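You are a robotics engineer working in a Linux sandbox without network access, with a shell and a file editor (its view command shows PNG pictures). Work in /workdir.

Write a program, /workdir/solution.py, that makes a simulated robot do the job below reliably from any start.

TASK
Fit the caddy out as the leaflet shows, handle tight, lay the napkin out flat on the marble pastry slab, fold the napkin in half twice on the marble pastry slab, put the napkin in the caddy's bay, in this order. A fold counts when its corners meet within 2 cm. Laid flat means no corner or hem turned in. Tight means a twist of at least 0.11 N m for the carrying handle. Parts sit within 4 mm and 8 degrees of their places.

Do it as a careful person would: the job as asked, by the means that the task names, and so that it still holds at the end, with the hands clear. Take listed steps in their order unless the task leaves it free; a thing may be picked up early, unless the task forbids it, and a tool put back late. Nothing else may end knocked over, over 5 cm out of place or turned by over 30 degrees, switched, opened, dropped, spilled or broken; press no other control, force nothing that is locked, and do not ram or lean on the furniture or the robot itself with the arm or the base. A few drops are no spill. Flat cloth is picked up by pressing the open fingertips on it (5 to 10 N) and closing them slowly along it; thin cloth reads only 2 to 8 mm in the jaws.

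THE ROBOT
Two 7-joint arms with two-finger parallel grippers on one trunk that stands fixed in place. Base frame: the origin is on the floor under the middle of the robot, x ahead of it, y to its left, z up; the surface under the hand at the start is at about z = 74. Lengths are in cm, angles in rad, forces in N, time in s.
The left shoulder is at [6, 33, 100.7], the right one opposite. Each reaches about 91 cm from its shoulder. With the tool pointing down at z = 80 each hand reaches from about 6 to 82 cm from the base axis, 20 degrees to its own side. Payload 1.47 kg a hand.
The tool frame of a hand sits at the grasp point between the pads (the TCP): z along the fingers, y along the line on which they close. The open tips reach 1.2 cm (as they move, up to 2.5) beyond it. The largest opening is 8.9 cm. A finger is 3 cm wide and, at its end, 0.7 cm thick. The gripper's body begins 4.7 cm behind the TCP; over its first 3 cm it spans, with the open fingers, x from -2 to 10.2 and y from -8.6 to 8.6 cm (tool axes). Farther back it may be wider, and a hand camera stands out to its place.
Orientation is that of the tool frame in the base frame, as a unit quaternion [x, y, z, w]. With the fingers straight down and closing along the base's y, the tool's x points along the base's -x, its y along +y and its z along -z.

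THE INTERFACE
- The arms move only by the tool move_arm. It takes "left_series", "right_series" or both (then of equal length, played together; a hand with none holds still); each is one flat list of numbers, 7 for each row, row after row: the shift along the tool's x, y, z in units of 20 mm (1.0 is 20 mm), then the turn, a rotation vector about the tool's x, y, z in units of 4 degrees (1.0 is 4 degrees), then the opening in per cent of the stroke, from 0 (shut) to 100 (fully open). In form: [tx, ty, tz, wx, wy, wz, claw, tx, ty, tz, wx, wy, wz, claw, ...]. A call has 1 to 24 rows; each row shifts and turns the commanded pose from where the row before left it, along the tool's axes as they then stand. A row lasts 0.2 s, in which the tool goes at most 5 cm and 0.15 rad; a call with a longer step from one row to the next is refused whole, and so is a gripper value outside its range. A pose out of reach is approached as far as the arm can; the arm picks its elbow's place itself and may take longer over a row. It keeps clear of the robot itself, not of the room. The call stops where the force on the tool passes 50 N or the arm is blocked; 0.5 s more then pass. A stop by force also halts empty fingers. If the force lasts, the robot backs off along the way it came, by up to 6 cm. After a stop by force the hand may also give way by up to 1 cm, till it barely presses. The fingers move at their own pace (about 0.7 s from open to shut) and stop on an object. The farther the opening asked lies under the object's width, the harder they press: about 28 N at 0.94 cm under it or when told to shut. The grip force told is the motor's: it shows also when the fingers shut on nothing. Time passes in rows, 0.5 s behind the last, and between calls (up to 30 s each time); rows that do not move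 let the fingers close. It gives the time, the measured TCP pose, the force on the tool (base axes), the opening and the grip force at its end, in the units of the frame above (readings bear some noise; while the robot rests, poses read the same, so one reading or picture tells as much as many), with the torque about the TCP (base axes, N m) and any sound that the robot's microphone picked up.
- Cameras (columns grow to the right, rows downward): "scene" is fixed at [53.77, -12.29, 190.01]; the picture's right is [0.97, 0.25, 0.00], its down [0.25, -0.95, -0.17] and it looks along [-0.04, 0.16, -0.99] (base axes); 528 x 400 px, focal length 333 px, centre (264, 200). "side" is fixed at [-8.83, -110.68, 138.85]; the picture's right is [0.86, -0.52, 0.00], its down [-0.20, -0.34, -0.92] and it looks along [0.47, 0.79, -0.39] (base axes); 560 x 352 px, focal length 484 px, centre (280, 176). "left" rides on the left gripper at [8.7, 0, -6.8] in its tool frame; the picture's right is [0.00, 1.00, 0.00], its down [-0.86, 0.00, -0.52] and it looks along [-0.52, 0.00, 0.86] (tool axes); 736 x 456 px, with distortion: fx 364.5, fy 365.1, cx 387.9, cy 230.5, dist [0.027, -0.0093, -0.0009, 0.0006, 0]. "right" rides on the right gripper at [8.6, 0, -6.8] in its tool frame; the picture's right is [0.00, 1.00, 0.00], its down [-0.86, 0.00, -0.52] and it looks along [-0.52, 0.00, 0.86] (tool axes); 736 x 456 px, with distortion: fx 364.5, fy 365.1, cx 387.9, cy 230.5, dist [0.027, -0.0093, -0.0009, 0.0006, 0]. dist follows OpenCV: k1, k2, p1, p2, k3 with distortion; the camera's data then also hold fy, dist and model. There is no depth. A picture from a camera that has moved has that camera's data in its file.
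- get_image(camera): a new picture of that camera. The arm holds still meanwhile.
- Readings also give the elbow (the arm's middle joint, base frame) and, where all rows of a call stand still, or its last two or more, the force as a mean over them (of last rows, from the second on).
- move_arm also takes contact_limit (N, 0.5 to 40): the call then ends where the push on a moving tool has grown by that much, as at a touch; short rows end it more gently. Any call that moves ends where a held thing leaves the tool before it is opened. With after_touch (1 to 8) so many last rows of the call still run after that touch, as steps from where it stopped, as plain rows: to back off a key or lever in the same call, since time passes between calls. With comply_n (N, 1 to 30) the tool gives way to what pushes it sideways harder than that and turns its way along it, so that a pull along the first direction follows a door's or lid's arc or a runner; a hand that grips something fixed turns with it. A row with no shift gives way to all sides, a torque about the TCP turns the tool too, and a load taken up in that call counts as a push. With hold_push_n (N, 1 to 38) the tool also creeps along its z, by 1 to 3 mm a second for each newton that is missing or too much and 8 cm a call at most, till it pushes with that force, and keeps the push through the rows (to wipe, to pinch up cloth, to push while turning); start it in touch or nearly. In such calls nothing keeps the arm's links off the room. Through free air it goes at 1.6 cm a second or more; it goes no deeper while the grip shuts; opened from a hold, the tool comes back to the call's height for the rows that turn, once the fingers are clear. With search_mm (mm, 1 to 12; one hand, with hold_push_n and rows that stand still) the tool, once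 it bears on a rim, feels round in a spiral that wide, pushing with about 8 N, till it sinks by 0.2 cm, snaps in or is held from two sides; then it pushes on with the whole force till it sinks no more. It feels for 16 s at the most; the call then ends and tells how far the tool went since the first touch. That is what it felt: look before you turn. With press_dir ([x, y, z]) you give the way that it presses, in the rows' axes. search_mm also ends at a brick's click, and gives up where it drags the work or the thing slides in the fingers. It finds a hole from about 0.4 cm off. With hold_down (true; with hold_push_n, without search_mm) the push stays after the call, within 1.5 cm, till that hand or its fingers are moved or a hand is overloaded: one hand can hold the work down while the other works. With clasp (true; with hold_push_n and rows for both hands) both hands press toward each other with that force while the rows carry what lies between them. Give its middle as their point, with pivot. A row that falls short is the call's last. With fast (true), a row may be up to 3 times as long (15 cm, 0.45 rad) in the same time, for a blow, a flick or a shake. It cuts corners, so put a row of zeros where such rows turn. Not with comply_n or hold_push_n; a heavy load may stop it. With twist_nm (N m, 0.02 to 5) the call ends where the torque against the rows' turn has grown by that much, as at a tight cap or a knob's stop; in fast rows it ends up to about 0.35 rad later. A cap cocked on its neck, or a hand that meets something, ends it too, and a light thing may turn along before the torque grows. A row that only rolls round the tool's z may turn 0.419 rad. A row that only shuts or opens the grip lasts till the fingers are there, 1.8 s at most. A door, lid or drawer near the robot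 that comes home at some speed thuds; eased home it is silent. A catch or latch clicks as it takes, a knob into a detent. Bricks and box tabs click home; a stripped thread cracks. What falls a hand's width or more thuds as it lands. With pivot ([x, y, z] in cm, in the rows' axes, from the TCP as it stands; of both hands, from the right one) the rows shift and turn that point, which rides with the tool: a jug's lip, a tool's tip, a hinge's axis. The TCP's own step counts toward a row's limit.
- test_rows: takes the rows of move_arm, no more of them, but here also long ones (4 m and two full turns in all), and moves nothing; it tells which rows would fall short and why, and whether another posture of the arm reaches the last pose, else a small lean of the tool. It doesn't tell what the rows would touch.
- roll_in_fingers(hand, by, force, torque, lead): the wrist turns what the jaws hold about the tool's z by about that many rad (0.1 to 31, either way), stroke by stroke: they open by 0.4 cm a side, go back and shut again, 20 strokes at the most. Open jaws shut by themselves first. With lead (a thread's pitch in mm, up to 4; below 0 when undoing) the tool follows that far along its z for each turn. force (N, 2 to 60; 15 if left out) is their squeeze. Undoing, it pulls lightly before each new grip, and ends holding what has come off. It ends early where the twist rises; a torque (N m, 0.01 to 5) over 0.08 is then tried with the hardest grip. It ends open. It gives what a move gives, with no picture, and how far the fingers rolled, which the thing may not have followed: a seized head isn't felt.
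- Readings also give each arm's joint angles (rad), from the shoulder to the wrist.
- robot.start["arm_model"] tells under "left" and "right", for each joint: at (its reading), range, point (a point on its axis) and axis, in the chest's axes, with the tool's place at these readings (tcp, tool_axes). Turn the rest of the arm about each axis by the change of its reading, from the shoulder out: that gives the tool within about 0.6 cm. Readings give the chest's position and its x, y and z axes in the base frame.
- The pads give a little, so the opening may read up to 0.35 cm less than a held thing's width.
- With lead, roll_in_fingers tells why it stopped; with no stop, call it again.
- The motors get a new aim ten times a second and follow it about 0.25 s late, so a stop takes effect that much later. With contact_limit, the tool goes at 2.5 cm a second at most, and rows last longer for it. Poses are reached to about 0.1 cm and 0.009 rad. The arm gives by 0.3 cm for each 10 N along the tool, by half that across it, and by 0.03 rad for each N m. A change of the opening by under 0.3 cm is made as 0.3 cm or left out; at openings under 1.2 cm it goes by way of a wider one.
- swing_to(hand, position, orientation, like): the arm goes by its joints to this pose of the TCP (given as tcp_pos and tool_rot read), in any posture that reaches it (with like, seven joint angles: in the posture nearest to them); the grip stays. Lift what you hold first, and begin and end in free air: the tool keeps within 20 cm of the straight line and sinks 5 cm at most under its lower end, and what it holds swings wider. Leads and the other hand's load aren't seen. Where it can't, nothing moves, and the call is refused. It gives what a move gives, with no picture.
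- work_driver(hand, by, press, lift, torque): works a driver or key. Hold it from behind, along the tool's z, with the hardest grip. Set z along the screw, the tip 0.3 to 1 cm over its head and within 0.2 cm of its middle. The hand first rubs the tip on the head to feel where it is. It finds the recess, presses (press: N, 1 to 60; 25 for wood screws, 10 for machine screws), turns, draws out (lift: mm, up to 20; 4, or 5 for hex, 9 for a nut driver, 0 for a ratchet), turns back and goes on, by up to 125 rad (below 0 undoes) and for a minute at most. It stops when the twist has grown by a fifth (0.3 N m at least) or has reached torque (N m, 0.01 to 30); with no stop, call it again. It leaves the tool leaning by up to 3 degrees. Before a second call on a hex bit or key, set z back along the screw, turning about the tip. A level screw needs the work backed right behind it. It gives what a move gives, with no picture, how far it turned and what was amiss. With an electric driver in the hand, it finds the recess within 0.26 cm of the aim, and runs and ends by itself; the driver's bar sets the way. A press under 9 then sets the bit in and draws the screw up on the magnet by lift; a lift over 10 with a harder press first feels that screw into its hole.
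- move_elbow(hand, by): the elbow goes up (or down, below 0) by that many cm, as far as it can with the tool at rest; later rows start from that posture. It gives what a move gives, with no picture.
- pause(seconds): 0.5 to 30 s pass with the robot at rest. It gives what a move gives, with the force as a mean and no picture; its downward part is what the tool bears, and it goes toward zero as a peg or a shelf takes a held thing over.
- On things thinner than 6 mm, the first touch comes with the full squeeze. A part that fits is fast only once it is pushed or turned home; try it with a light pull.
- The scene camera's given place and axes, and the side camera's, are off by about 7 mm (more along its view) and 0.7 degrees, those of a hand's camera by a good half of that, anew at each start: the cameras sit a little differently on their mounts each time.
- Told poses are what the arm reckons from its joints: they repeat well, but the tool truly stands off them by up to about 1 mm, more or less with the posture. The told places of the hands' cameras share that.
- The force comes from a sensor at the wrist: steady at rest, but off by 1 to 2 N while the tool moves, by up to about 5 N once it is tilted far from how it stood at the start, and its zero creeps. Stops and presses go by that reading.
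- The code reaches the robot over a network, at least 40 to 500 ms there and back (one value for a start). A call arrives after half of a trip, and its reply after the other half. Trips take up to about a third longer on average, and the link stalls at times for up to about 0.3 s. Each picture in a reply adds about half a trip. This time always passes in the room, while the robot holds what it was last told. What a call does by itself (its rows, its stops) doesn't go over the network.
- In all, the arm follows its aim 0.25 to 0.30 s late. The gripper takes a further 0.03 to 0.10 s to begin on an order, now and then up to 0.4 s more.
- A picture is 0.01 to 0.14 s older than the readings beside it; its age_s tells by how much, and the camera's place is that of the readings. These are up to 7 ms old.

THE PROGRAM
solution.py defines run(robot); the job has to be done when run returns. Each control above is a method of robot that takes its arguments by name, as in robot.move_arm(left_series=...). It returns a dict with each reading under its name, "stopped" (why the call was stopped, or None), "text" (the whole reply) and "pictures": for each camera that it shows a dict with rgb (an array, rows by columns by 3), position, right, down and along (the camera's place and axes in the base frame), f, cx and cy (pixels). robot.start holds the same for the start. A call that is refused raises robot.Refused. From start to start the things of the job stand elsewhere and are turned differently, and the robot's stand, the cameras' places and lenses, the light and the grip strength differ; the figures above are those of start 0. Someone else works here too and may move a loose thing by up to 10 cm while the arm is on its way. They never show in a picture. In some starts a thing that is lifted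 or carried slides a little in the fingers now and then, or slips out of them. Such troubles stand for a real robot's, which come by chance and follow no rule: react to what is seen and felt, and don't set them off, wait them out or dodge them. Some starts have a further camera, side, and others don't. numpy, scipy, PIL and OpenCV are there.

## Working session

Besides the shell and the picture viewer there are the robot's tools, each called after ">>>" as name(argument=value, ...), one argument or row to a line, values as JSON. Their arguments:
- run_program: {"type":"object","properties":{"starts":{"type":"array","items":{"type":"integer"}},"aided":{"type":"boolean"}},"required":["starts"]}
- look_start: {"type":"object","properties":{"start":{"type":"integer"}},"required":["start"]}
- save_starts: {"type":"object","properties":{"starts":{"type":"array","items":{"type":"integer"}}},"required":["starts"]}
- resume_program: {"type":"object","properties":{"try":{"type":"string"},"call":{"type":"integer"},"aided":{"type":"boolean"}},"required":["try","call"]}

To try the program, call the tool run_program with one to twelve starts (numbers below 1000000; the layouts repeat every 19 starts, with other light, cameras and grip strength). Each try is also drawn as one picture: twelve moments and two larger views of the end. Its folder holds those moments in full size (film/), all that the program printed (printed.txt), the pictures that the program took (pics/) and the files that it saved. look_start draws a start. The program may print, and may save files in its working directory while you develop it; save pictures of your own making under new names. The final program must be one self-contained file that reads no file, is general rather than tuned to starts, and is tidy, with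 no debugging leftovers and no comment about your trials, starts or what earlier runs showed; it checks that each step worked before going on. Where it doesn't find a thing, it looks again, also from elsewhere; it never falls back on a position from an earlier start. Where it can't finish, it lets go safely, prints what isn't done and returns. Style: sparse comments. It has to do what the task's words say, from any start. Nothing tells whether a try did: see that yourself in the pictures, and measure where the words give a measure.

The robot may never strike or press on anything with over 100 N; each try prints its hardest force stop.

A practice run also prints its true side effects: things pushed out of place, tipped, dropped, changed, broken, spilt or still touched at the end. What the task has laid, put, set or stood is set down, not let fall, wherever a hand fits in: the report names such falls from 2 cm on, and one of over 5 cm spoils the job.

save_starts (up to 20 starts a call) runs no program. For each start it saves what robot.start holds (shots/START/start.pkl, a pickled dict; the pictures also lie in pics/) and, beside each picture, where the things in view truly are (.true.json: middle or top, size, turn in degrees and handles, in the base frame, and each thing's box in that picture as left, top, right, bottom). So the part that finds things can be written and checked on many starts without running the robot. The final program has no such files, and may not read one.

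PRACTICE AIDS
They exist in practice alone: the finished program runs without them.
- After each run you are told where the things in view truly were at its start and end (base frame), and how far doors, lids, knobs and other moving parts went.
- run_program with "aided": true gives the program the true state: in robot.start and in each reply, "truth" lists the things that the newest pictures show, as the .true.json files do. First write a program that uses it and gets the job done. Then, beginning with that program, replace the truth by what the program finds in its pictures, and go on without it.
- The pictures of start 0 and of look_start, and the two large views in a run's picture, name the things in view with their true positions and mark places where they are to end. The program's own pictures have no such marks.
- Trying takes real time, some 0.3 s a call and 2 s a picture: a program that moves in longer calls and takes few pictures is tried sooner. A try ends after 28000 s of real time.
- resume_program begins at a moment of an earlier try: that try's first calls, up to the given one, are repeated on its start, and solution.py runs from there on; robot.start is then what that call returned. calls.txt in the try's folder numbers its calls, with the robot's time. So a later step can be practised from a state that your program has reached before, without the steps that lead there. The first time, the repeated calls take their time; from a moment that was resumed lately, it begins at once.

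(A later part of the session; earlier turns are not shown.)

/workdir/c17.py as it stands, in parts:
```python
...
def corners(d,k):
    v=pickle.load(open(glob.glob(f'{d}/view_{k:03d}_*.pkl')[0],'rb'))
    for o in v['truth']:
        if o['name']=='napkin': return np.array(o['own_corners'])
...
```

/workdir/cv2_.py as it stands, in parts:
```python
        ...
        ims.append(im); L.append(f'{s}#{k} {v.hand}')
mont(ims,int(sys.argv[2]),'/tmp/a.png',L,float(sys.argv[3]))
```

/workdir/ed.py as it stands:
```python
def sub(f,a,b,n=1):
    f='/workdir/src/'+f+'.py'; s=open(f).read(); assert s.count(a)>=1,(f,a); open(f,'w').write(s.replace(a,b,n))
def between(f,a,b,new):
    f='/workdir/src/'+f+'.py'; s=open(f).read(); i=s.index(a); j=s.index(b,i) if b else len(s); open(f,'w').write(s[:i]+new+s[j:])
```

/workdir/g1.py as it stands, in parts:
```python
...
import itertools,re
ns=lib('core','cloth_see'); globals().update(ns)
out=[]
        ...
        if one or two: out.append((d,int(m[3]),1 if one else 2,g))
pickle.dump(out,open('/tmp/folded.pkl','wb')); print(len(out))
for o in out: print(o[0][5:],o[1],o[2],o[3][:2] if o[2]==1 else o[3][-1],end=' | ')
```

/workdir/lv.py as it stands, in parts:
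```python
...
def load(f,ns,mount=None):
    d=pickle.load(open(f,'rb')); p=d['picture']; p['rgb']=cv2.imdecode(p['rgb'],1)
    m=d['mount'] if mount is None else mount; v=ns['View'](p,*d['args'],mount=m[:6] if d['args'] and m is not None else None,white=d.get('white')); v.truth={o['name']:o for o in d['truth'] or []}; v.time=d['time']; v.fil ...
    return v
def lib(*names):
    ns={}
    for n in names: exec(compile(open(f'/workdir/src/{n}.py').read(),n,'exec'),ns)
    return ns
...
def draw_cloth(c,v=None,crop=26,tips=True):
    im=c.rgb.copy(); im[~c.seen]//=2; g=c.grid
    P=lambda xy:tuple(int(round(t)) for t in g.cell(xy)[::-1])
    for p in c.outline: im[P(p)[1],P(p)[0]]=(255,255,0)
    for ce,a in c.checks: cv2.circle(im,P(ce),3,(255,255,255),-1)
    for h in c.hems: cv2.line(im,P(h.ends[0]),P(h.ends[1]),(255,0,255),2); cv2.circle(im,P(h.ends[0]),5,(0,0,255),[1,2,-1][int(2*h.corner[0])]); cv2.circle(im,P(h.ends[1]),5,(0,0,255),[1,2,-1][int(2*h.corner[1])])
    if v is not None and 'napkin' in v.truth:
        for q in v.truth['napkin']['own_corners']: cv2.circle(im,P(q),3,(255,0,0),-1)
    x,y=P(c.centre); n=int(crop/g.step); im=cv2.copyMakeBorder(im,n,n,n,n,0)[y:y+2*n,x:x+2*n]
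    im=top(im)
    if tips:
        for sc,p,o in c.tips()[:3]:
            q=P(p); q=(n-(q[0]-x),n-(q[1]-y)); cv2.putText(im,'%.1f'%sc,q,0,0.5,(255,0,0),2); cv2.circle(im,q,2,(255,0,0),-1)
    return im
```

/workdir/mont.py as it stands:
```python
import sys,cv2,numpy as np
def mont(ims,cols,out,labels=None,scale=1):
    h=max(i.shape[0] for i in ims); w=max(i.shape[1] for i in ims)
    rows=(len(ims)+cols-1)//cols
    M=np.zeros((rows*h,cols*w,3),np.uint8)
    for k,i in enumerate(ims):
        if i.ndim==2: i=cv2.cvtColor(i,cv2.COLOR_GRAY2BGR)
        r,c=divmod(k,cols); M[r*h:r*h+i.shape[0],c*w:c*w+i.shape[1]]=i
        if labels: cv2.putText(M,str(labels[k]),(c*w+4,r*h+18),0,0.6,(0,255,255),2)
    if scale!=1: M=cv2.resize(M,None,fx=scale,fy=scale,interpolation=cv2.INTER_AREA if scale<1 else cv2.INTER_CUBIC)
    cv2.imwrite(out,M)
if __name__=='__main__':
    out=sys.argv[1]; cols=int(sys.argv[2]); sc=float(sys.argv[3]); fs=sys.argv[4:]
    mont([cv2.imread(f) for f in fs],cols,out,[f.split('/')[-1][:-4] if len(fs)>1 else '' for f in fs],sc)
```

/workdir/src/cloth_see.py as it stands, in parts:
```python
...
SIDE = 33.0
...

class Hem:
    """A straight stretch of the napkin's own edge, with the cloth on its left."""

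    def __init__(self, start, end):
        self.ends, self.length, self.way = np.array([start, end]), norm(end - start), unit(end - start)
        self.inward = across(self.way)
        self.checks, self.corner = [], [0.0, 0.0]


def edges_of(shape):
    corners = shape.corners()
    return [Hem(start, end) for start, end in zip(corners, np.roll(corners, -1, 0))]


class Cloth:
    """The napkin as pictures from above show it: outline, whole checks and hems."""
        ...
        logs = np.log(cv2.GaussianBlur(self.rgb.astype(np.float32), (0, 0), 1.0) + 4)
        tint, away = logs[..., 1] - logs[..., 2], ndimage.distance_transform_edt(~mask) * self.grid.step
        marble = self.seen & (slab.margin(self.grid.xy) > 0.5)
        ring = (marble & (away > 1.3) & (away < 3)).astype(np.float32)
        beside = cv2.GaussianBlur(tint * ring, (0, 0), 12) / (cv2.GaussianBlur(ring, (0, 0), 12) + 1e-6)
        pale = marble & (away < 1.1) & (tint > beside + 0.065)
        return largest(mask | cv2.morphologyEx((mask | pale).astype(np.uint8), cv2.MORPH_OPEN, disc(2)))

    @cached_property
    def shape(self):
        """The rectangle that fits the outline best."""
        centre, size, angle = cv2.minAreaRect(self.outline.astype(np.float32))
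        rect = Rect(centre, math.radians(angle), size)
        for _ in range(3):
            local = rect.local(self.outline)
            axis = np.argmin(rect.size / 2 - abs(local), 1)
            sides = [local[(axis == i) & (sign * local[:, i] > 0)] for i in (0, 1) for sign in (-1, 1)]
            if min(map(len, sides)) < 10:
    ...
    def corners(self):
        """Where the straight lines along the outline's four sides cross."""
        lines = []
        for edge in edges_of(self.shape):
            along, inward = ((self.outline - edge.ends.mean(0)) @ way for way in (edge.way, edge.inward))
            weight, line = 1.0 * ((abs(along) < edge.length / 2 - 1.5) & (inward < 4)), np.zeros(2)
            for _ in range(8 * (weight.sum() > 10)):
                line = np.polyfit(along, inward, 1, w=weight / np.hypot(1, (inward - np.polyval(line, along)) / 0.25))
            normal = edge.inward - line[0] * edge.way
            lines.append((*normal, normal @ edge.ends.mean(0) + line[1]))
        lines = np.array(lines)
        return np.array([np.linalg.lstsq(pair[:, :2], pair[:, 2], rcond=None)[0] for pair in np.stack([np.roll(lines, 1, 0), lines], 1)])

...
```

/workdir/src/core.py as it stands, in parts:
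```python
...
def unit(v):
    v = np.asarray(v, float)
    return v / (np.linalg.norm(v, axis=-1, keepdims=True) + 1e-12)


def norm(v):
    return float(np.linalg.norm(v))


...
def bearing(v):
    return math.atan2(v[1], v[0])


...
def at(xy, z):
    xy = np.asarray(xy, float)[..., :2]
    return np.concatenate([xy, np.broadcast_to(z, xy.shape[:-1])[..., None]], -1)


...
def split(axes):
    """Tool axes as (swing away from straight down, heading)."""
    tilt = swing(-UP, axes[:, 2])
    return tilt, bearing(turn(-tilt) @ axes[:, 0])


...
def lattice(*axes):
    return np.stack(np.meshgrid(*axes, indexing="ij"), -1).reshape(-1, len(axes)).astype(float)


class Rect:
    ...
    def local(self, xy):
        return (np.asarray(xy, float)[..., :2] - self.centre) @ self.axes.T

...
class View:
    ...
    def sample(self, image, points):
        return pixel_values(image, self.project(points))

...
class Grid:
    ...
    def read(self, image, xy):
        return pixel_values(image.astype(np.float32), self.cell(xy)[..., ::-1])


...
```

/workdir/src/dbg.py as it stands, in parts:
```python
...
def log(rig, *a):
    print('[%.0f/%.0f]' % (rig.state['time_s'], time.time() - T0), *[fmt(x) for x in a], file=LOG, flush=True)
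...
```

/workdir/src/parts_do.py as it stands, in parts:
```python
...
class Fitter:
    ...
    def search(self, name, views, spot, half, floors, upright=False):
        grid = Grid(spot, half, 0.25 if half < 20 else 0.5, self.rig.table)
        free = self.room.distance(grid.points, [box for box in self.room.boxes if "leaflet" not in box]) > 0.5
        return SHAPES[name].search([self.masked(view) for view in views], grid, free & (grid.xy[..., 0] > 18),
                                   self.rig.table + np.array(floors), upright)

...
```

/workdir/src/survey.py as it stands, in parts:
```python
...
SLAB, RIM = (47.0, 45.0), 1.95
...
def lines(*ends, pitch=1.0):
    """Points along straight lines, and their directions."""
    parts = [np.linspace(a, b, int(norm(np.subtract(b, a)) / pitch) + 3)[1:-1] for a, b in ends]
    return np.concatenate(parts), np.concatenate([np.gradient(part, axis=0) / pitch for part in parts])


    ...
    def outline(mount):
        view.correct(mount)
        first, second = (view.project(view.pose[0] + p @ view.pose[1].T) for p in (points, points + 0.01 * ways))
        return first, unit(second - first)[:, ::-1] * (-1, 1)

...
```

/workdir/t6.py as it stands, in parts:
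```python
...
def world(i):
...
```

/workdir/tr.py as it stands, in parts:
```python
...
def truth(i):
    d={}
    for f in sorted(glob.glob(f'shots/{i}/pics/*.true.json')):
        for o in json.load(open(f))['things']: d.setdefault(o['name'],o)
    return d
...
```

```bash
cd /workdir; cat > g2.py <<'E'
"""corner crops of once-folded napkins"""
from lv import *
ns=lib('core','cloth_see'); globals().update(ns)
L=pickle.load(open('/tmp/folded.pkl','rb')); pick=sys.argv[1:]
ims=[];lab=[]
for d,k,n,g in L:
    name=f"{d[5:8]}:{d.split('start')[1]}:{k}"
    if name not in pick: continue
    v=load(glob.glob(f'{d}/view_{k:03d}_*.pkl')[0],ns); q=np.array(v.truth['napkin']['own_corners']); ce=np.array(v.truth['napkin']['centre'][:2])
    out=unit(q[:,:2].mean(0)-ce)
    R=Rect(ce,bearing(out)); 
    c=Cloth([v],ce,74.4,Rect(ce,0,(99,99))); e=max(c.edges,key=lambda e:-e.inward@out); R=Rect(e.ends.mean(0),bearing(-e.inward))
    X=np.arange(3.5,-19.5,-1/15); Y=np.arange(19.5,-19.5,-1/15); P=R.world(lattice(X,Y)).reshape(len(X),len(Y),2)
    im=np.ascontiguousarray(v.sample(v.rgb,at(P,74.4))[:,:,::-1])
    for p in q:
        l=R.local(p); c_=(int((19.5-l[1])*15),int((3.5-l[0])*15)); cv2.circle(im,c_,2,(0,0,255),-1); cv2.putText(im,'%.1f'%(p[2]-74),(c_[0]-10,c_[1]-6),0,0.4,(255,0,0),1)
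    ims.append(im); lab.append(f'{name} {g[:2]} '+' '.join('%.1f'%e.length for e in c.edges))
mont(ims,3,'/tmp/a.png',lab)
E
python3 g2.py 055:57:3 055:57:7 056:57:4 057:57:4 058:57:6 060:44:57 060:44:64 060:44:81 061:57:24 061:58:22 061:59:23 061:61:21 061:64:34 061:67:22 061:67:31
```

```text
Traceback (most recent call last):
  File "/workdir/g2.py", line 12, in <module>
    c=Cloth([v],ce,74.4,Rect(ce,0,(99,99))); e=max(c.edges,key=lambda e:-e.inward@out); R=Rect(e.ends.mean(0),bearing(-e.inward))
  File "cloth_see", line 42, in __init__
NameError: name 'greenness' is not defined
```

View /tmp/a.png

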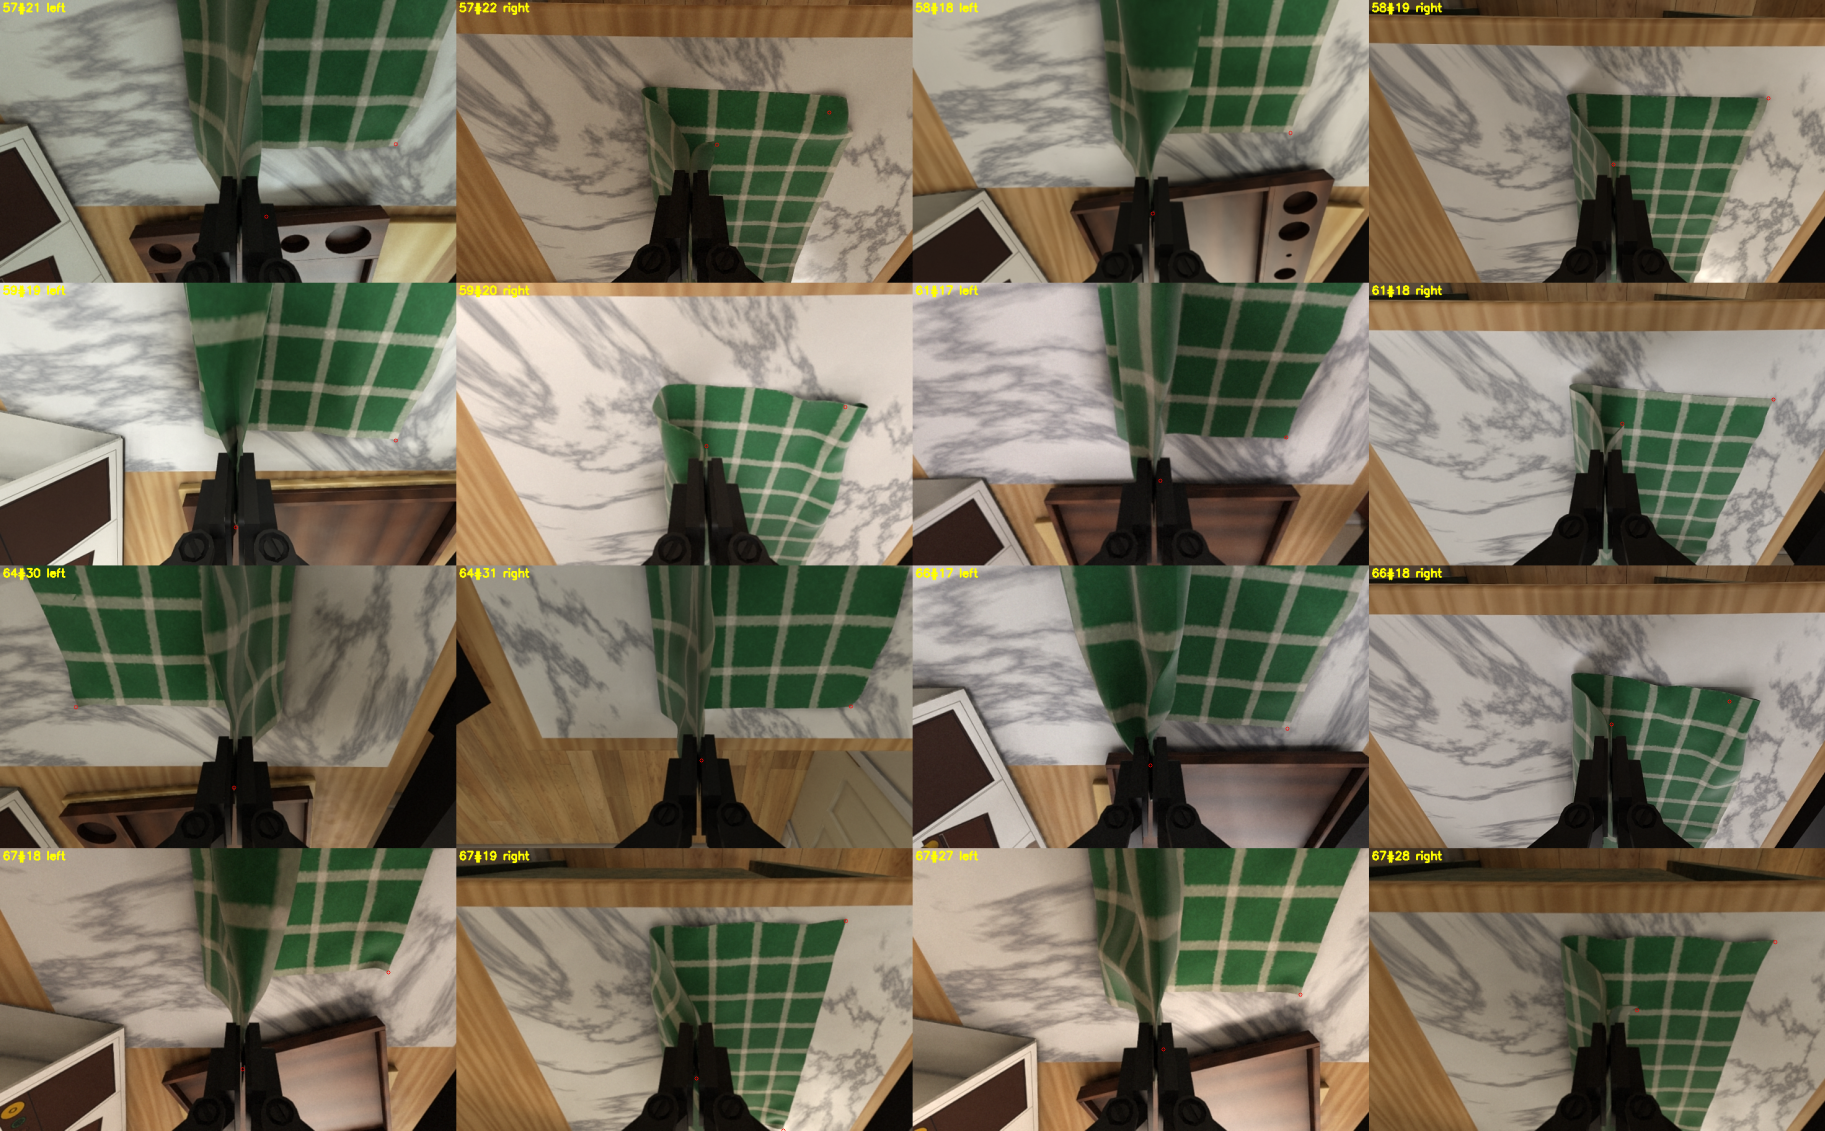

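```bash
cd /workdir; sed -i "s/lib('core','cloth_see')/lib('core','survey','cloth_see')/" g2.py; python3 g2.py 055:57:3 055:57:7 056:57:4 057:57:4 058:57:6 060:44:57 060:44:64 060:44:81 061:57:24 061:58:22 061:59:23 061:61:21 061:64:34 061:67:22 061:67:31 && echo ok; grep -n -A8 "def greenness" src/survey.py
```

```text
ok
7:def greenness(rgb):
8-    logs = np.log(cv2.GaussianBlur(rgb.astype(np.float32), (0, 0), 0.8) + 6)
9-    return logs[..., 1] - np.maximum(logs[..., 0], logs[..., 2])
10-
11-
12-def fit_rectangle(grid, inside, size, rim, askew=90):
13-    """The rectangle of a given size that best holds the positive cells and is rimmed by negative ones."""
14-    window = Grid((0, 0), np.ceil(norm(size) / 2 + rim), grid.step, 0)
15-
```

View /tmp/a.png

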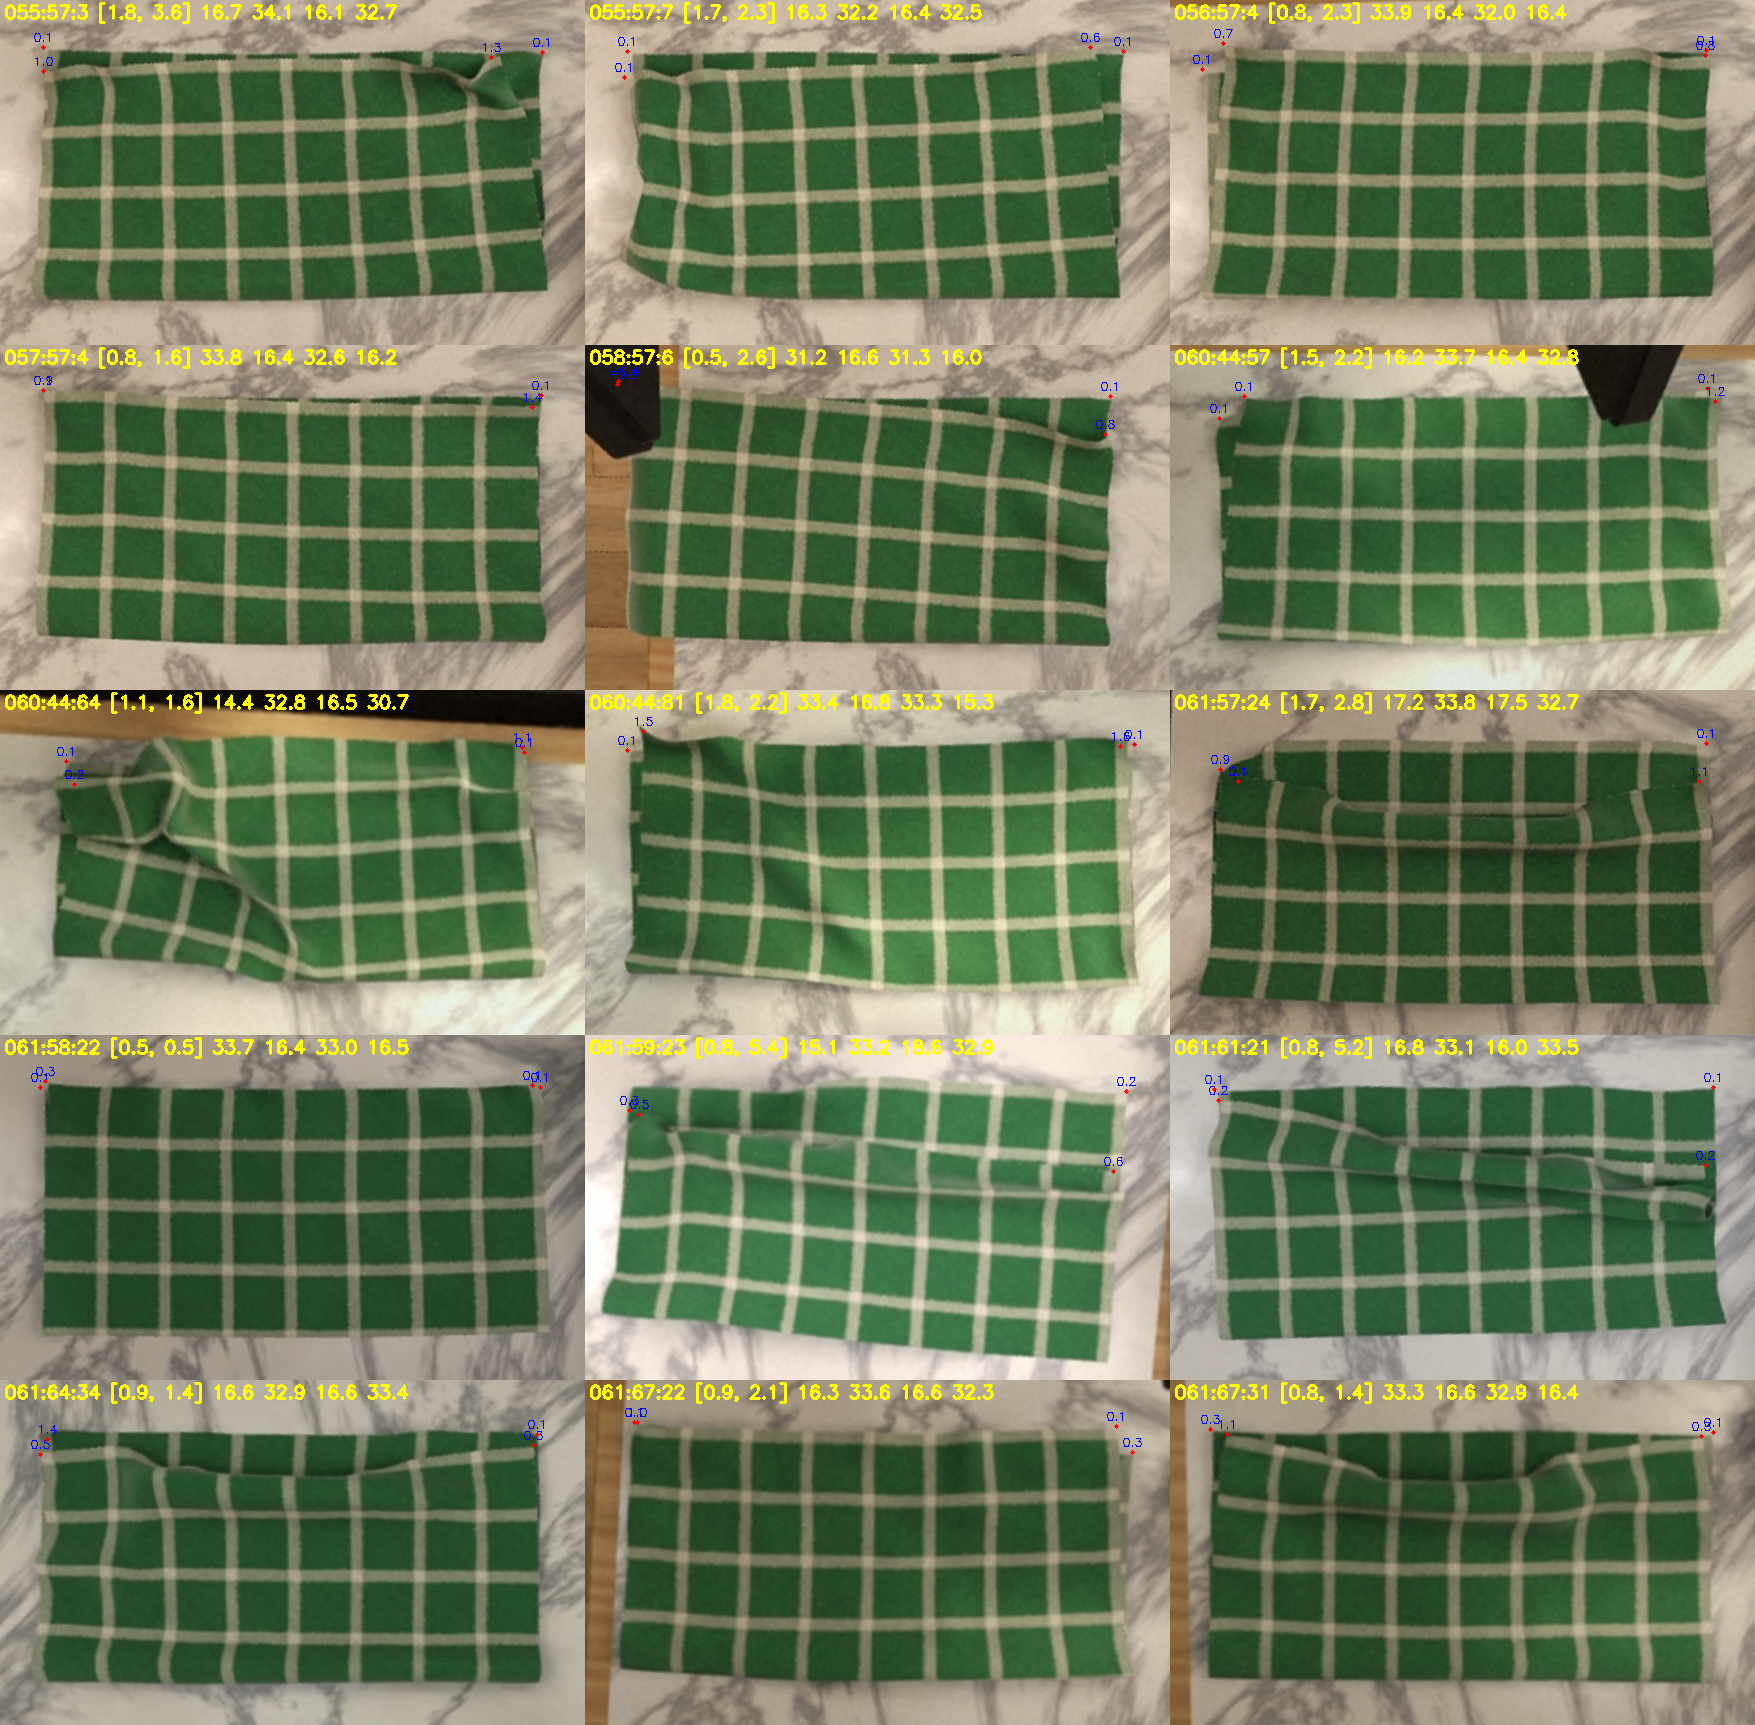

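```bash
cd /workdir; grep -h "HEM\|RELEASED.*\(half\|fold\)\|GAP.* 2 " runs/061_start{57,58,59,61,64,66,67}/log.txt | cut -c1-250; python3 - <<'E'
import pickle,glob
d=pickle.load(open(sorted(glob.glob('/workdir/runs/061_start58/view_031*'))[0],'rb'))
print([o for o in d['truth'] if o['name']=='napkin'])
E
```

```text
[358/891] HEM 22 [39.36, -21.46] 180.04 [[0.6, -16.7, 0.2], [-1.5, 14.7, 0.1], [-11.8, -16.2, 8.9], [-11.9, 16.5, 8.4]]
[369/944] RELEASED 23 half 1 5.8 [[1.4, -16.1, 0.1], [-1.5, 15.0, 0.1], [-1.2, -15.7, 1.1], [-0.7, 16.3, 0.9]]
[328/859] HEM 19 [39.27, -26.51] 180.04 [[1.6, -17.1, 0.1], [2.0, 16.1, 0.6], [-12.6, -15.2, 12.4], [-12.4, 16.5, 11.5]]
[335/904] RELEASED 20 half 1 3.4 [[-0.0, -16.6, 0.1], [0.1, 16.6, 0.1], [-0.4, -15.8, 1.5], [-0.5, 16.5, 0.2]]
[348/958] RELEASED 21 half 1 3.4 [[-0.1, -16.7, 0.1], [0.1, 16.6, 0.1], [-0.0, -16.2, 0.1], [0.5, 16.3, 0.3]]
[409/1136] RELEASED 25 fold -1 1.48 [[-0.3, 8.3, 0.1], [-0.0, 8.1, 0.1], [1.0, 7.9, 1.4], [1.6, 8.0, 0.4]]
[414/1142] GAP 26 2 1.95 place [37.7, -16.6] out [-0.71, 0.71] spines [[1.0, -0.01], [-0.01, -1.0]] q [[-0.1, -0.1, 0.4], [-0.7, -0.2, 1.4], [-1.7, -0.0, 0.1], [-2.0, 0.2, 0.1]]
[431/1185] GAP 27 2 1.95 place [37.64, -16.47] out [-0.7, 0.71] spines [[1.0, -0.01], [-0.01, -1.0]] q [[0.1, 0.0, 0.4], [-0.5, -0.1, 1.1], [-1.6, 0.1, 0.1], [-1.8, 0.3, 0.1]]
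[514/1456] GAP 31 2 1.57 place [43.69, 2.1] out [-0.46, -0.89] spines [[0.98, 0.2], [-0.2, 0.98]] q [[0.6, 0.7, 2.5], [0.8, 0.8, 2.6], [0.6, 1.0, 1.7], [1.4, -0.2, 1.6]]
[324/856] HEM 20 [34.24, -19.4] 179.93 [[1.5, -18.5, 0.2], [-1.1, 14.2, 0.8], [-13.4, -15.8, 11.2], [-13.3, 16.4, 9.3]]
[332/903] RELEASED 21 half 1 6.0 [[2.1, -16.8, 0.1], [-0.8, 16.2, 0.5], [-2.5, -15.8, 0.9], [-1.8, 16.1, 0.5]]
[345/953] RELEASED 22 half 1 6.0 [[2.9, -17.1, 0.2], [1.1, 16.0, 0.3], [-2.5, -16.3, 0.6], [0.8, 15.3, 0.5]]
[222/586] HEM 18 [40.26, -31.61] 180.17 [[-0.2, -18.2, 0.1], [2.0, 14.5, 0.1], [-12.9, -16.5, 7.7], [-12.3, 16.7, 8.2]]
[231/626] RELEASED 19 half 1 5.8 [[1.6, -16.8, 0.1], [-0.6, 16.4, 0.1], [-3.6, -16.5, 0.2], [-1.3, 16.1, 0.2]]
[599/1880] HEM 31 [55.86, -26.39] -0.04 [[1.3, -16.6, 0.1], [0.6, 16.0, 1.4], [-13.2, -16.4, 7.7], [-13.3, 17.0, 9.1]]
[612/1935] RELEASED 32 half 1 5.8 [[0.1, -16.4, 0.1], [-0.2, 16.3, 1.4], [-0.7, -16.1, 0.3], [-1.2, 16.7, 0.5]]
[724/2226] RELEASED 41 fold -1 1.74 [[0.2, -8.4, 0.8], [0.3, -7.6, 0.5], [0.4, -8.2, 1.0], [0.8, -7.3, 0.3]]
[729/2238] GAP 42 2 1.35 place [57.27, -17.66] out [0.71, 0.7] spines [[-1.0, -0.02], [0.01, -1.0]] q [[-0.2, -0.3, 1.0], [0.0, -0.5, 0.8], [-0.8, -0.4, 0.5], [-1.1, 0.1, 0.3]]
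[242/609] HEM 18 [30.27, -26.35] 179.92 [[0.5, -19.2, 0.1], [-2.0, 12.8, 0.1], [-13.3, -14.3, 10.0], [-13.3, 16.7, 9.4]]
[250/640] RELEASED 19 half 1 6.0 [[3.3, -16.7, 0.1], [2.0, 16.4, 0.1], [-1.2, -15.1, 0.5], [-3.4, 16.8, 0.4]]
[261/672] RELEASED 20 half 1 6.0 [[3.0, -17.4, 0.1], [4.7, 15.7, 0.1], [-0.5, -14.9, 0.1], [-1.3, 16.4, 0.1]]
[268/673] HEM 19 [39.39, -33.16] 179.85 [[1.4, -15.4, 0.9], [0.8, 17.7, 0.1], [-12.7, -16.1, 11.7], [-12.5, 13.3, 13.3]]
[274/692] RELEASED 20 half 1 3.4 [[-0.1, -16.5, 0.6], [0.7, 16.6, 0.2], [1.2, -15.4, 0.1], [0.5, 15.6, 1.4]]
[287/736] RELEASED 21 half 1 3.4 [[-0.0, -16.7, 0.3], [0.8, 16.6, 0.1], [1.7, -15.5, 0.1], [0.8, 16.4, 1.0]]
[414/1113] HEM 28 [39.39, -33.16] 179.85 [[-0.1, -16.6, 0.7], [0.2, 16.7, 0.5], [-12.9, -16.1, 8.0], [-12.0, 16.1, 9.2]]
[424/1153] RELEASED 29 half 1 5.8 [[-0.0, -16.7, 0.1], [0.5, 16.9, 0.3], [-0.2, -15.9, 0.3], [0.1, 15.8, 1.1]]
[{'name': 'napkin', 'centre': [48.1, 11.2, 75.9], 'corners': [[38.2, 16.8, 77.2], [43.4, 1.0, 75.7], [58.8, 6.0, 75.8], [53.9, 21.6, 77.2]], 'top_z': 77.4, 'own_corners': [[43.2, 1.1, 76.6], [42.3, 1.9, 75.6], [43.4, 1.0, 75.7], [43.3, 1.2, 76.5]], 'lies_open': 0.26}]
```

```bash
cd /workdir; cat > g3.py <<'E'
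"""crops of twice-folded napkins"""
from lv import *
ns=lib('core','survey','cloth_see'); globals().update(ns)
ims=[];lab=[]
for a in sys.argv[1:]:
    r,s,k=a.split(':'); v=load(glob.glob(f'runs/{r}_start{s}/view_{int(k):03d}_*.pkl')[0],ns); n=v.truth['napkin']; q=np.array(n['own_corners']); ce=np.array(n['centre'][:2])
    z=74.5+1.3*(q[:,2].min()>75.2)
    c=Cloth([v],ce,z,Rect(ce,0,(99,99) if z<75 else (0,0))); out=unit(q[:,:2].mean(0)-ce)
    R=min((Rect(c.shape.centre,c.shape.angle+i*np.pi/2) for i in range(4)),key=lambda R:norm(R.axes@out-(0.7,0.7)))
    X=np.arange(11.5,-10.5,-1/26); Y=np.arange(11.5,-10.5,-1/26); P=R.world(lattice(X,Y)).reshape(len(X),len(Y),2)
    im=np.ascontiguousarray(v.sample(v.rgb,at(P,z))[:,:,::-1])
    for i,p in enumerate(q):
        l=R.local(p); c_=(int((11.5-l[1])*26),int((11.5-l[0])*26)); cv2.circle(im,c_,3,(0,0,255),-1); cv2.putText(im,'%.1f'%(p[2]-74),(c_[0]-30,c_[1]-6),0,0.45,(255,0,0),1)
    for p in c.outline[::3]:
        l=R.local(p); cv2.circle(im,(int((11.5-l[1])*26),int((11.5-l[0])*26)),1,(0,255,255),-1)
    g=max(norm(a-b) for a,b in itertools.combinations(q,2))
    ims.append(im); lab.append(f'{a} {g:.1f} '+' '.join('%.1f'%e.length for e in c.edges))
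mont(ims,3,'/tmp/a.png',lab)
E
python3 g3.py 058:57:13 058:57:22 061:58:26 061:58:28 061:58:31 061:64:42 && echo ok
```

```text
ok
```

View /tmp/a.png

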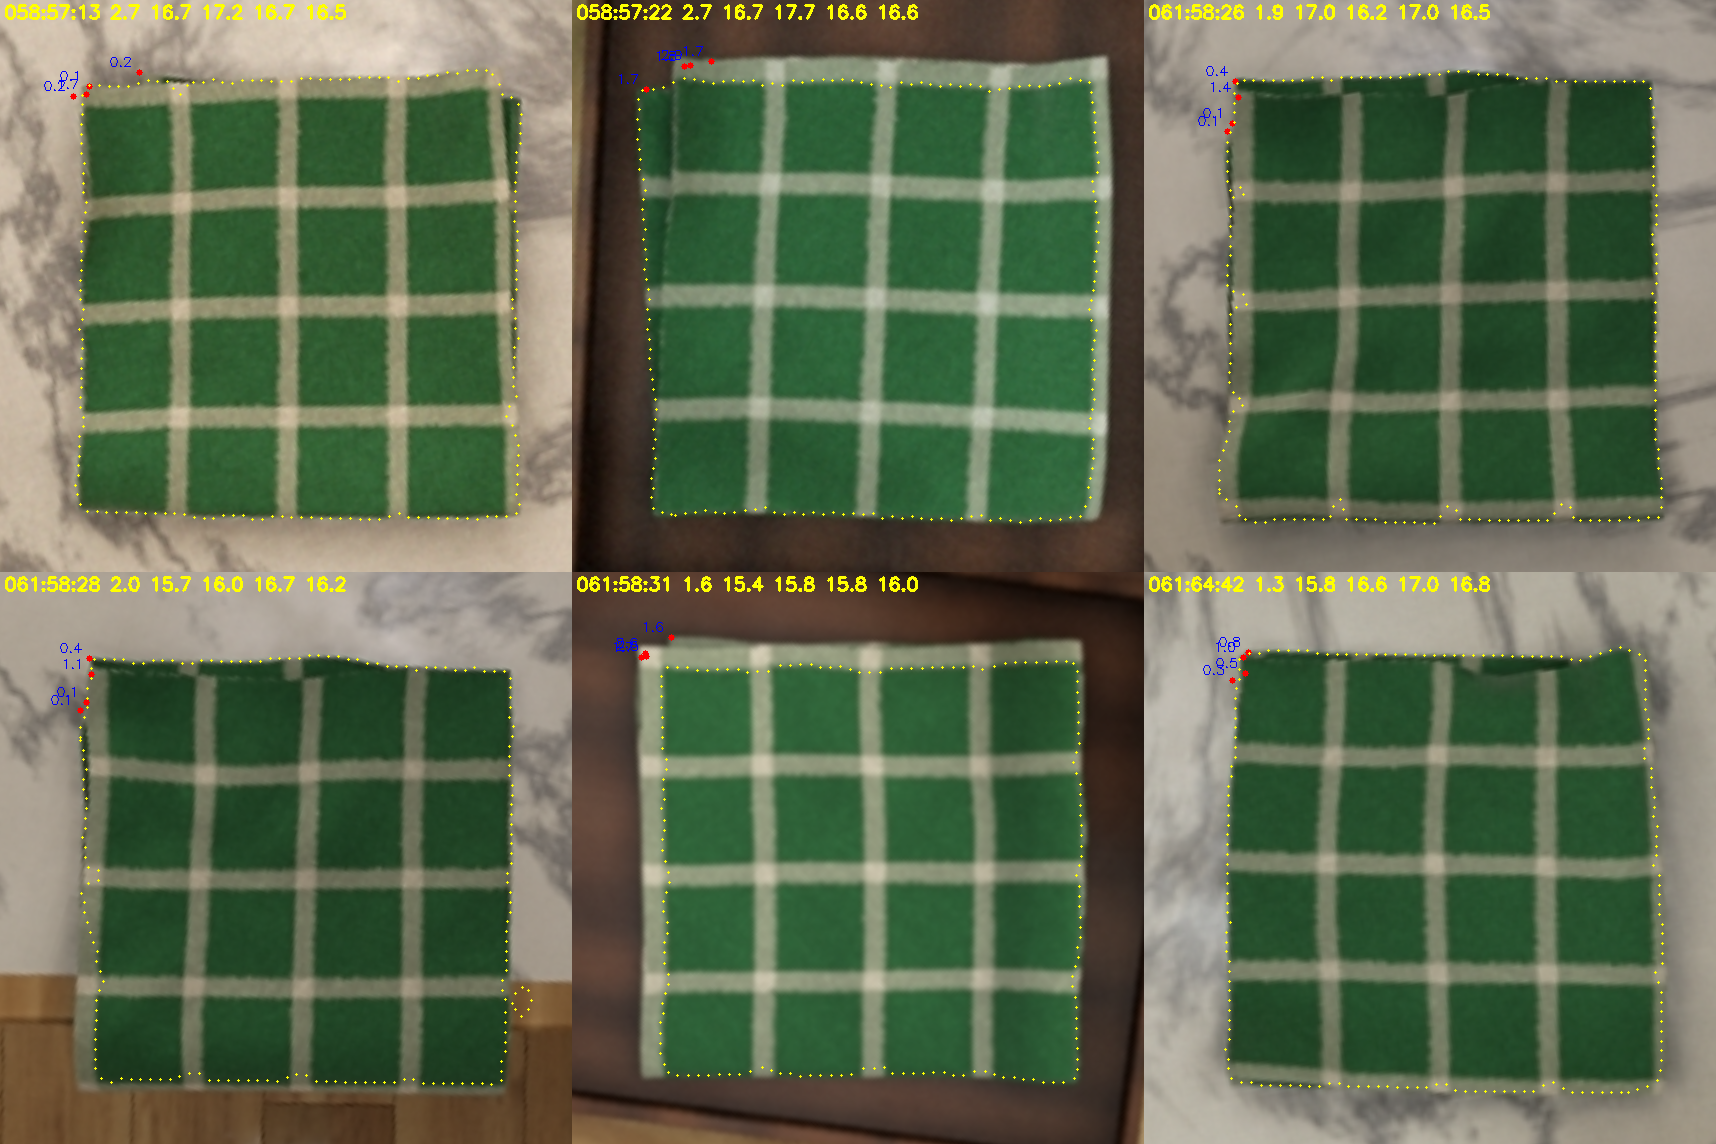

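```bash
cd /workdir; cp src/cloth_see.py src/cloth_see_061.py; cp src/cloth_do.py src/cloth_do_061.py; python3 - <<'E'
from ed import *
f='src/cloth_see.py'
sub(f,'''class Hem:
    """A straight''','''def straight(points, hem, picked):
    """The line (normal, offset) through most of the picked points, which lie about along a hem."""
    along, inward = ((points - hem.ends.mean(0)) @ way for way in (hem.way, hem.inward))
    line = np.array([0, np.median(inward[picked]) if picked.sum() > 10 else 0])
    for _ in range(8 * (picked.sum() > 10)):
        line = np.polyfit(along, inward, 1, w=picked / np.hypot(1, (inward - np.polyval(line, along)) / 0.25))
    normal = hem.inward - line[0] * hem.way
    return np.array([*normal, normal @ hem.ends.mean(0) + line[1]])


def crossing(*lines):
    return np.linalg.lstsq(np.array(lines)[:, :2], np.array(lines)[:, 2], rcond=None)[0]


class Hem:
    """A straight''')
between(f,'''        lines = []
        for edge in edges_of(self.shape):''','''    @cached_property
    def edges(self):''','''        lines = [straight(self.outline, edge, (abs((self.outline - edge.ends.mean(0)) @ edge.way) < edge.length / 2 - 1.5)
                          & ((self.outline - edge.ends[0]) @ edge.inward < 4)) for edge in edges_of(self.shape)]
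        return np.array([crossing(lines[index - 1], line) for index, line in enumerate(lines)])

''')
open(f,'a').write('''

def trailing_hem(views, seam, z, slab):
    """The hem that lies along the seam's y axis while the rest hangs, and how far its corners are turned in."""
    points = [np.zeros((0, 2))]
    for view in views:
        with suppress(Failed):
            cloth = Cloth([view], seam.centre, z, slab)
            points.append(cloth.outline[cloth.grid.read(ndimage.binary_erosion(cloth.seen, iterations=8), cloth.outline) > 0.5])
    points = np.concatenate(points)
    ahead, aside = seam.local(points).T
    *_, right, front, left = np.roll(np.array(edges_of(Rect(seam.world((-SIDE / 2, 0)), seam.angle, (SIDE, SIDE)))), 1)
    picked = (ahead > -5) & (abs(aside) < 12)
    if picked.sum() < 50:
        return front, 0.0
    line = straight(points, front, picked)
    inward = points @ line[:2] - line[2]
    ends = [crossing(line, straight(points, side, (sign * aside > 11) & (inward > 1.2) & (inward < 7)))
            for sign, side in ((-1, right), (1, left))]
    return Hem(*ends), max(np.linalg.norm(points - end, axis=1).min() for end in ends)
''')
E
cat ed.py; cat > g4.py <<'E'
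from lv import *
import re,ast
ns=lib('core','survey','cloth_see'); globals().update(ns); ims=[];lab=[]
for d in sorted(glob.glob(f'runs/{sys.argv[1]}_start*')):
    T=open(d+'/log.txt').read(); m=re.search(r'survey (\[.*?\]) (\S+)',T); slab=Rect(ast.literal_eval(m[1]),float(m[2]),SLAB)
    for m in re.finditer(r'HEM (\d+) (\[.*?\]) (\S+) (\[\[.*?\]\])',T):
        k=int(m[1]); seam=Rect(ast.literal_eval(m[2]),np.radians(float(m[3]))); q=ast.literal_eval(m[4])
        vs=[load(glob.glob(f'{d}/view_{i:03d}_*.pkl')[0],ns) for i in (k-1,k)]
        hem,dent=trailing_hem(vs,seam,vs[0].table+0.1,slab)
        print(d[-2:],k,q[:2],seam.local(hem.ends).round(1).tolist(),'len %.1f dent %.1f'%(hem.length,dent))
        for v in vs:
            X=np.arange(6,-10,-1/10); Y=np.arange(22,-22,-1/10); P=seam.world(lattice(X,Y)).reshape(len(X),len(Y),2)
            im=np.ascontiguousarray(v.sample(v.rgb,at(P,74.1))[:,:,::-1]); px=lambda l:(int((22-l[1])*10),int((6-l[0])*10))
            c=Cloth([v],seam.centre,74.1,slab)
            for p in c.outline[::3]: cv2.circle(im,px(seam.local(p)),1,(0,255,255),-1)
            for p in q[:2]: cv2.circle(im,px(p),3,(0,0,255),-1)
            for p in hem.ends: cv2.circle(im,px(seam.local(p)),5,(255,0,0),1)
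            ims.append(im); lab.append(f'{d[-2:]}#{k}')
mont(ims,4,'/tmp/a.png',lab)
E
python3 g4.py 061
```

```text
def sub(f,a,b,n=1):
    f='/workdir/src/'+f+'.py'; s=open(f).read(); assert s.count(a)>=1,(f,a); open(f,'w').write(s.replace(a,b,n))
def between(f,a,b,new):
    f='/workdir/src/'+f+'.py'; s=open(f).read(); i=s.index(a); j=s.index(b,i) if b else len(s); open(f,'w').write(s[:i]+new+s[j:])Traceback (most recent call last):
  File "<stdin>", line 3, in <module>
  File "/workdir/ed.py", line 2, in sub
    f='/workdir/src/'+f+'.py'; s=open(f).read(); assert s.count(a)>=1,(f,a); open(f,'w').write(s.replace(a,b,n))
                                 ~~~~^^^
FileNotFoundError: [Errno 2] No such file or directory: '/workdir/src/src/cloth_see.py.py'
Traceback (most recent call last):
  File "/workdir/g4.py", line 9, in <module>
    hem,dent=trailing_hem(vs,seam,vs[0].table+0.1,slab)
             ^^^^^^^^^^^^
NameError: name 'trailing_hem' is not defined
```

```bash
cd /workdir; python3 - <<'E'
from ed import *
f='cloth_see'
sub(f,'''class Hem:
    """A straight''','''def straight(points, hem, picked):
    """The line (normal, offset) through most of the picked points, which lie about along a hem."""
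    along, inward = ((points - hem.ends.mean(0)) @ way for way in (hem.way, hem.inward))
    line = np.array([0, np.median(inward[picked]) if picked.sum() > 10 else 0])
    for _ in range(8 * (picked.sum() > 10)):
        line = np.polyfit(along, inward, 1, w=picked / np.hypot(1, (inward - np.polyval(line, along)) / 0.25))
    normal = hem.inward - line[0] * hem.way
    return np.array([*normal, normal @ hem.ends.mean(0) + line[1]])


def crossing(*lines):
    return np.linalg.lstsq(np.array(lines)[:, :2], np.array(lines)[:, 2], rcond=None)[0]


class Hem:
    """A straight''')
between(f,'''        lines = []
        for edge in edges_of(self.shape):''','''    @cached_property
    def edges(self):''','''        lines = [straight(self.outline, edge, (abs((self.outline - edge.ends.mean(0)) @ edge.way) < edge.length / 2 - 1.5)
                          & ((self.outline - edge.ends[0]) @ edge.inward < 4)) for edge in edges_of(self.shape)]
        return np.array([crossing(lines[index - 1], line) for index, line in enumerate(lines)])

''')
open('src/cloth_see.py','a').write('''

def trailing_hem(views, seam, z, slab):
    """The hem that lies along the seam's y axis while the rest hangs, and how far its corners are turned in."""
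    points = [np.zeros((0, 2))]
    for view in views:
        with suppress(Failed):
            cloth = Cloth([view], seam.centre, z, slab)
            points.append(cloth.outline[cloth.grid.read(ndimage.binary_erosion(cloth.seen, iterations=8), cloth.outline) > 0.5])
    points = np.concatenate(points)
    ahead, aside = seam.local(points).T
    right, front, left, _ = edges_of(Rect(seam.world((-SIDE / 2, 0)), seam.angle, (SIDE, SIDE)))
    picked = (ahead > -5) & (abs(aside) < 12)
    if picked.sum() < 50:
        return front, 0.0
    line = straight(points, front, picked)
    inward = points @ line[:2] - line[2]
    ends = [crossing(line, straight(points, side, (sign * aside > 11) & (inward > 1.2) & (inward < 7)))
            for sign, side in ((-1, right), (1, left))]
    return Hem(*ends), max(np.linalg.norm(points - end, axis=1).min() for end in ends)
''')
E
python3 g4.py 061
```

```text
57 22 [[0.6, -16.7, 0.2], [-1.5, 14.7, 0.1]] [[0.6, -17.1], [0.7, 16.2]] len 33.3 dent 1.2
58 19 [[1.6, -17.1, 0.1], [2.0, 16.1, 0.6]] [[1.2, -16.9], [1.9, 16.1]] len 33.0 dent 0.2
59 20 [[1.5, -18.5, 0.2], [-1.1, 14.2, 0.8]] [[2.5, -18.2], [1.1, 14.0]] len 32.2 dent 1.3
61 18 [[-0.2, -18.2, 0.1], [2.0, 14.5, 0.1]] [[-0.1, -18.2], [2.0, 14.4]] len 32.8 dent 0.3
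64 31 [[1.3, -16.6, 0.1], [0.6, 16.0, 1.4]] [[2.2, -16.7], [0.7, 16.4]] len 33.1 dent 0.9
66 18 [[0.5, -19.2, 0.1], [-2.0, 12.8, 0.1]] [[2.0, -18.2], [0.8, 13.3]] len 31.5 dent 1.7
67 19 [[1.4, -15.4, 0.9], [0.8, 17.7, 0.1]] [[2.2, -15.0], [0.8, 17.5]] len 32.5 dent 0.3
67 28 [[-0.1, -16.6, 0.7], [0.2, 16.7, 0.5]] [[0.4, -16.5], [-0.1, 16.4]] len 32.9 dent 0.3
```

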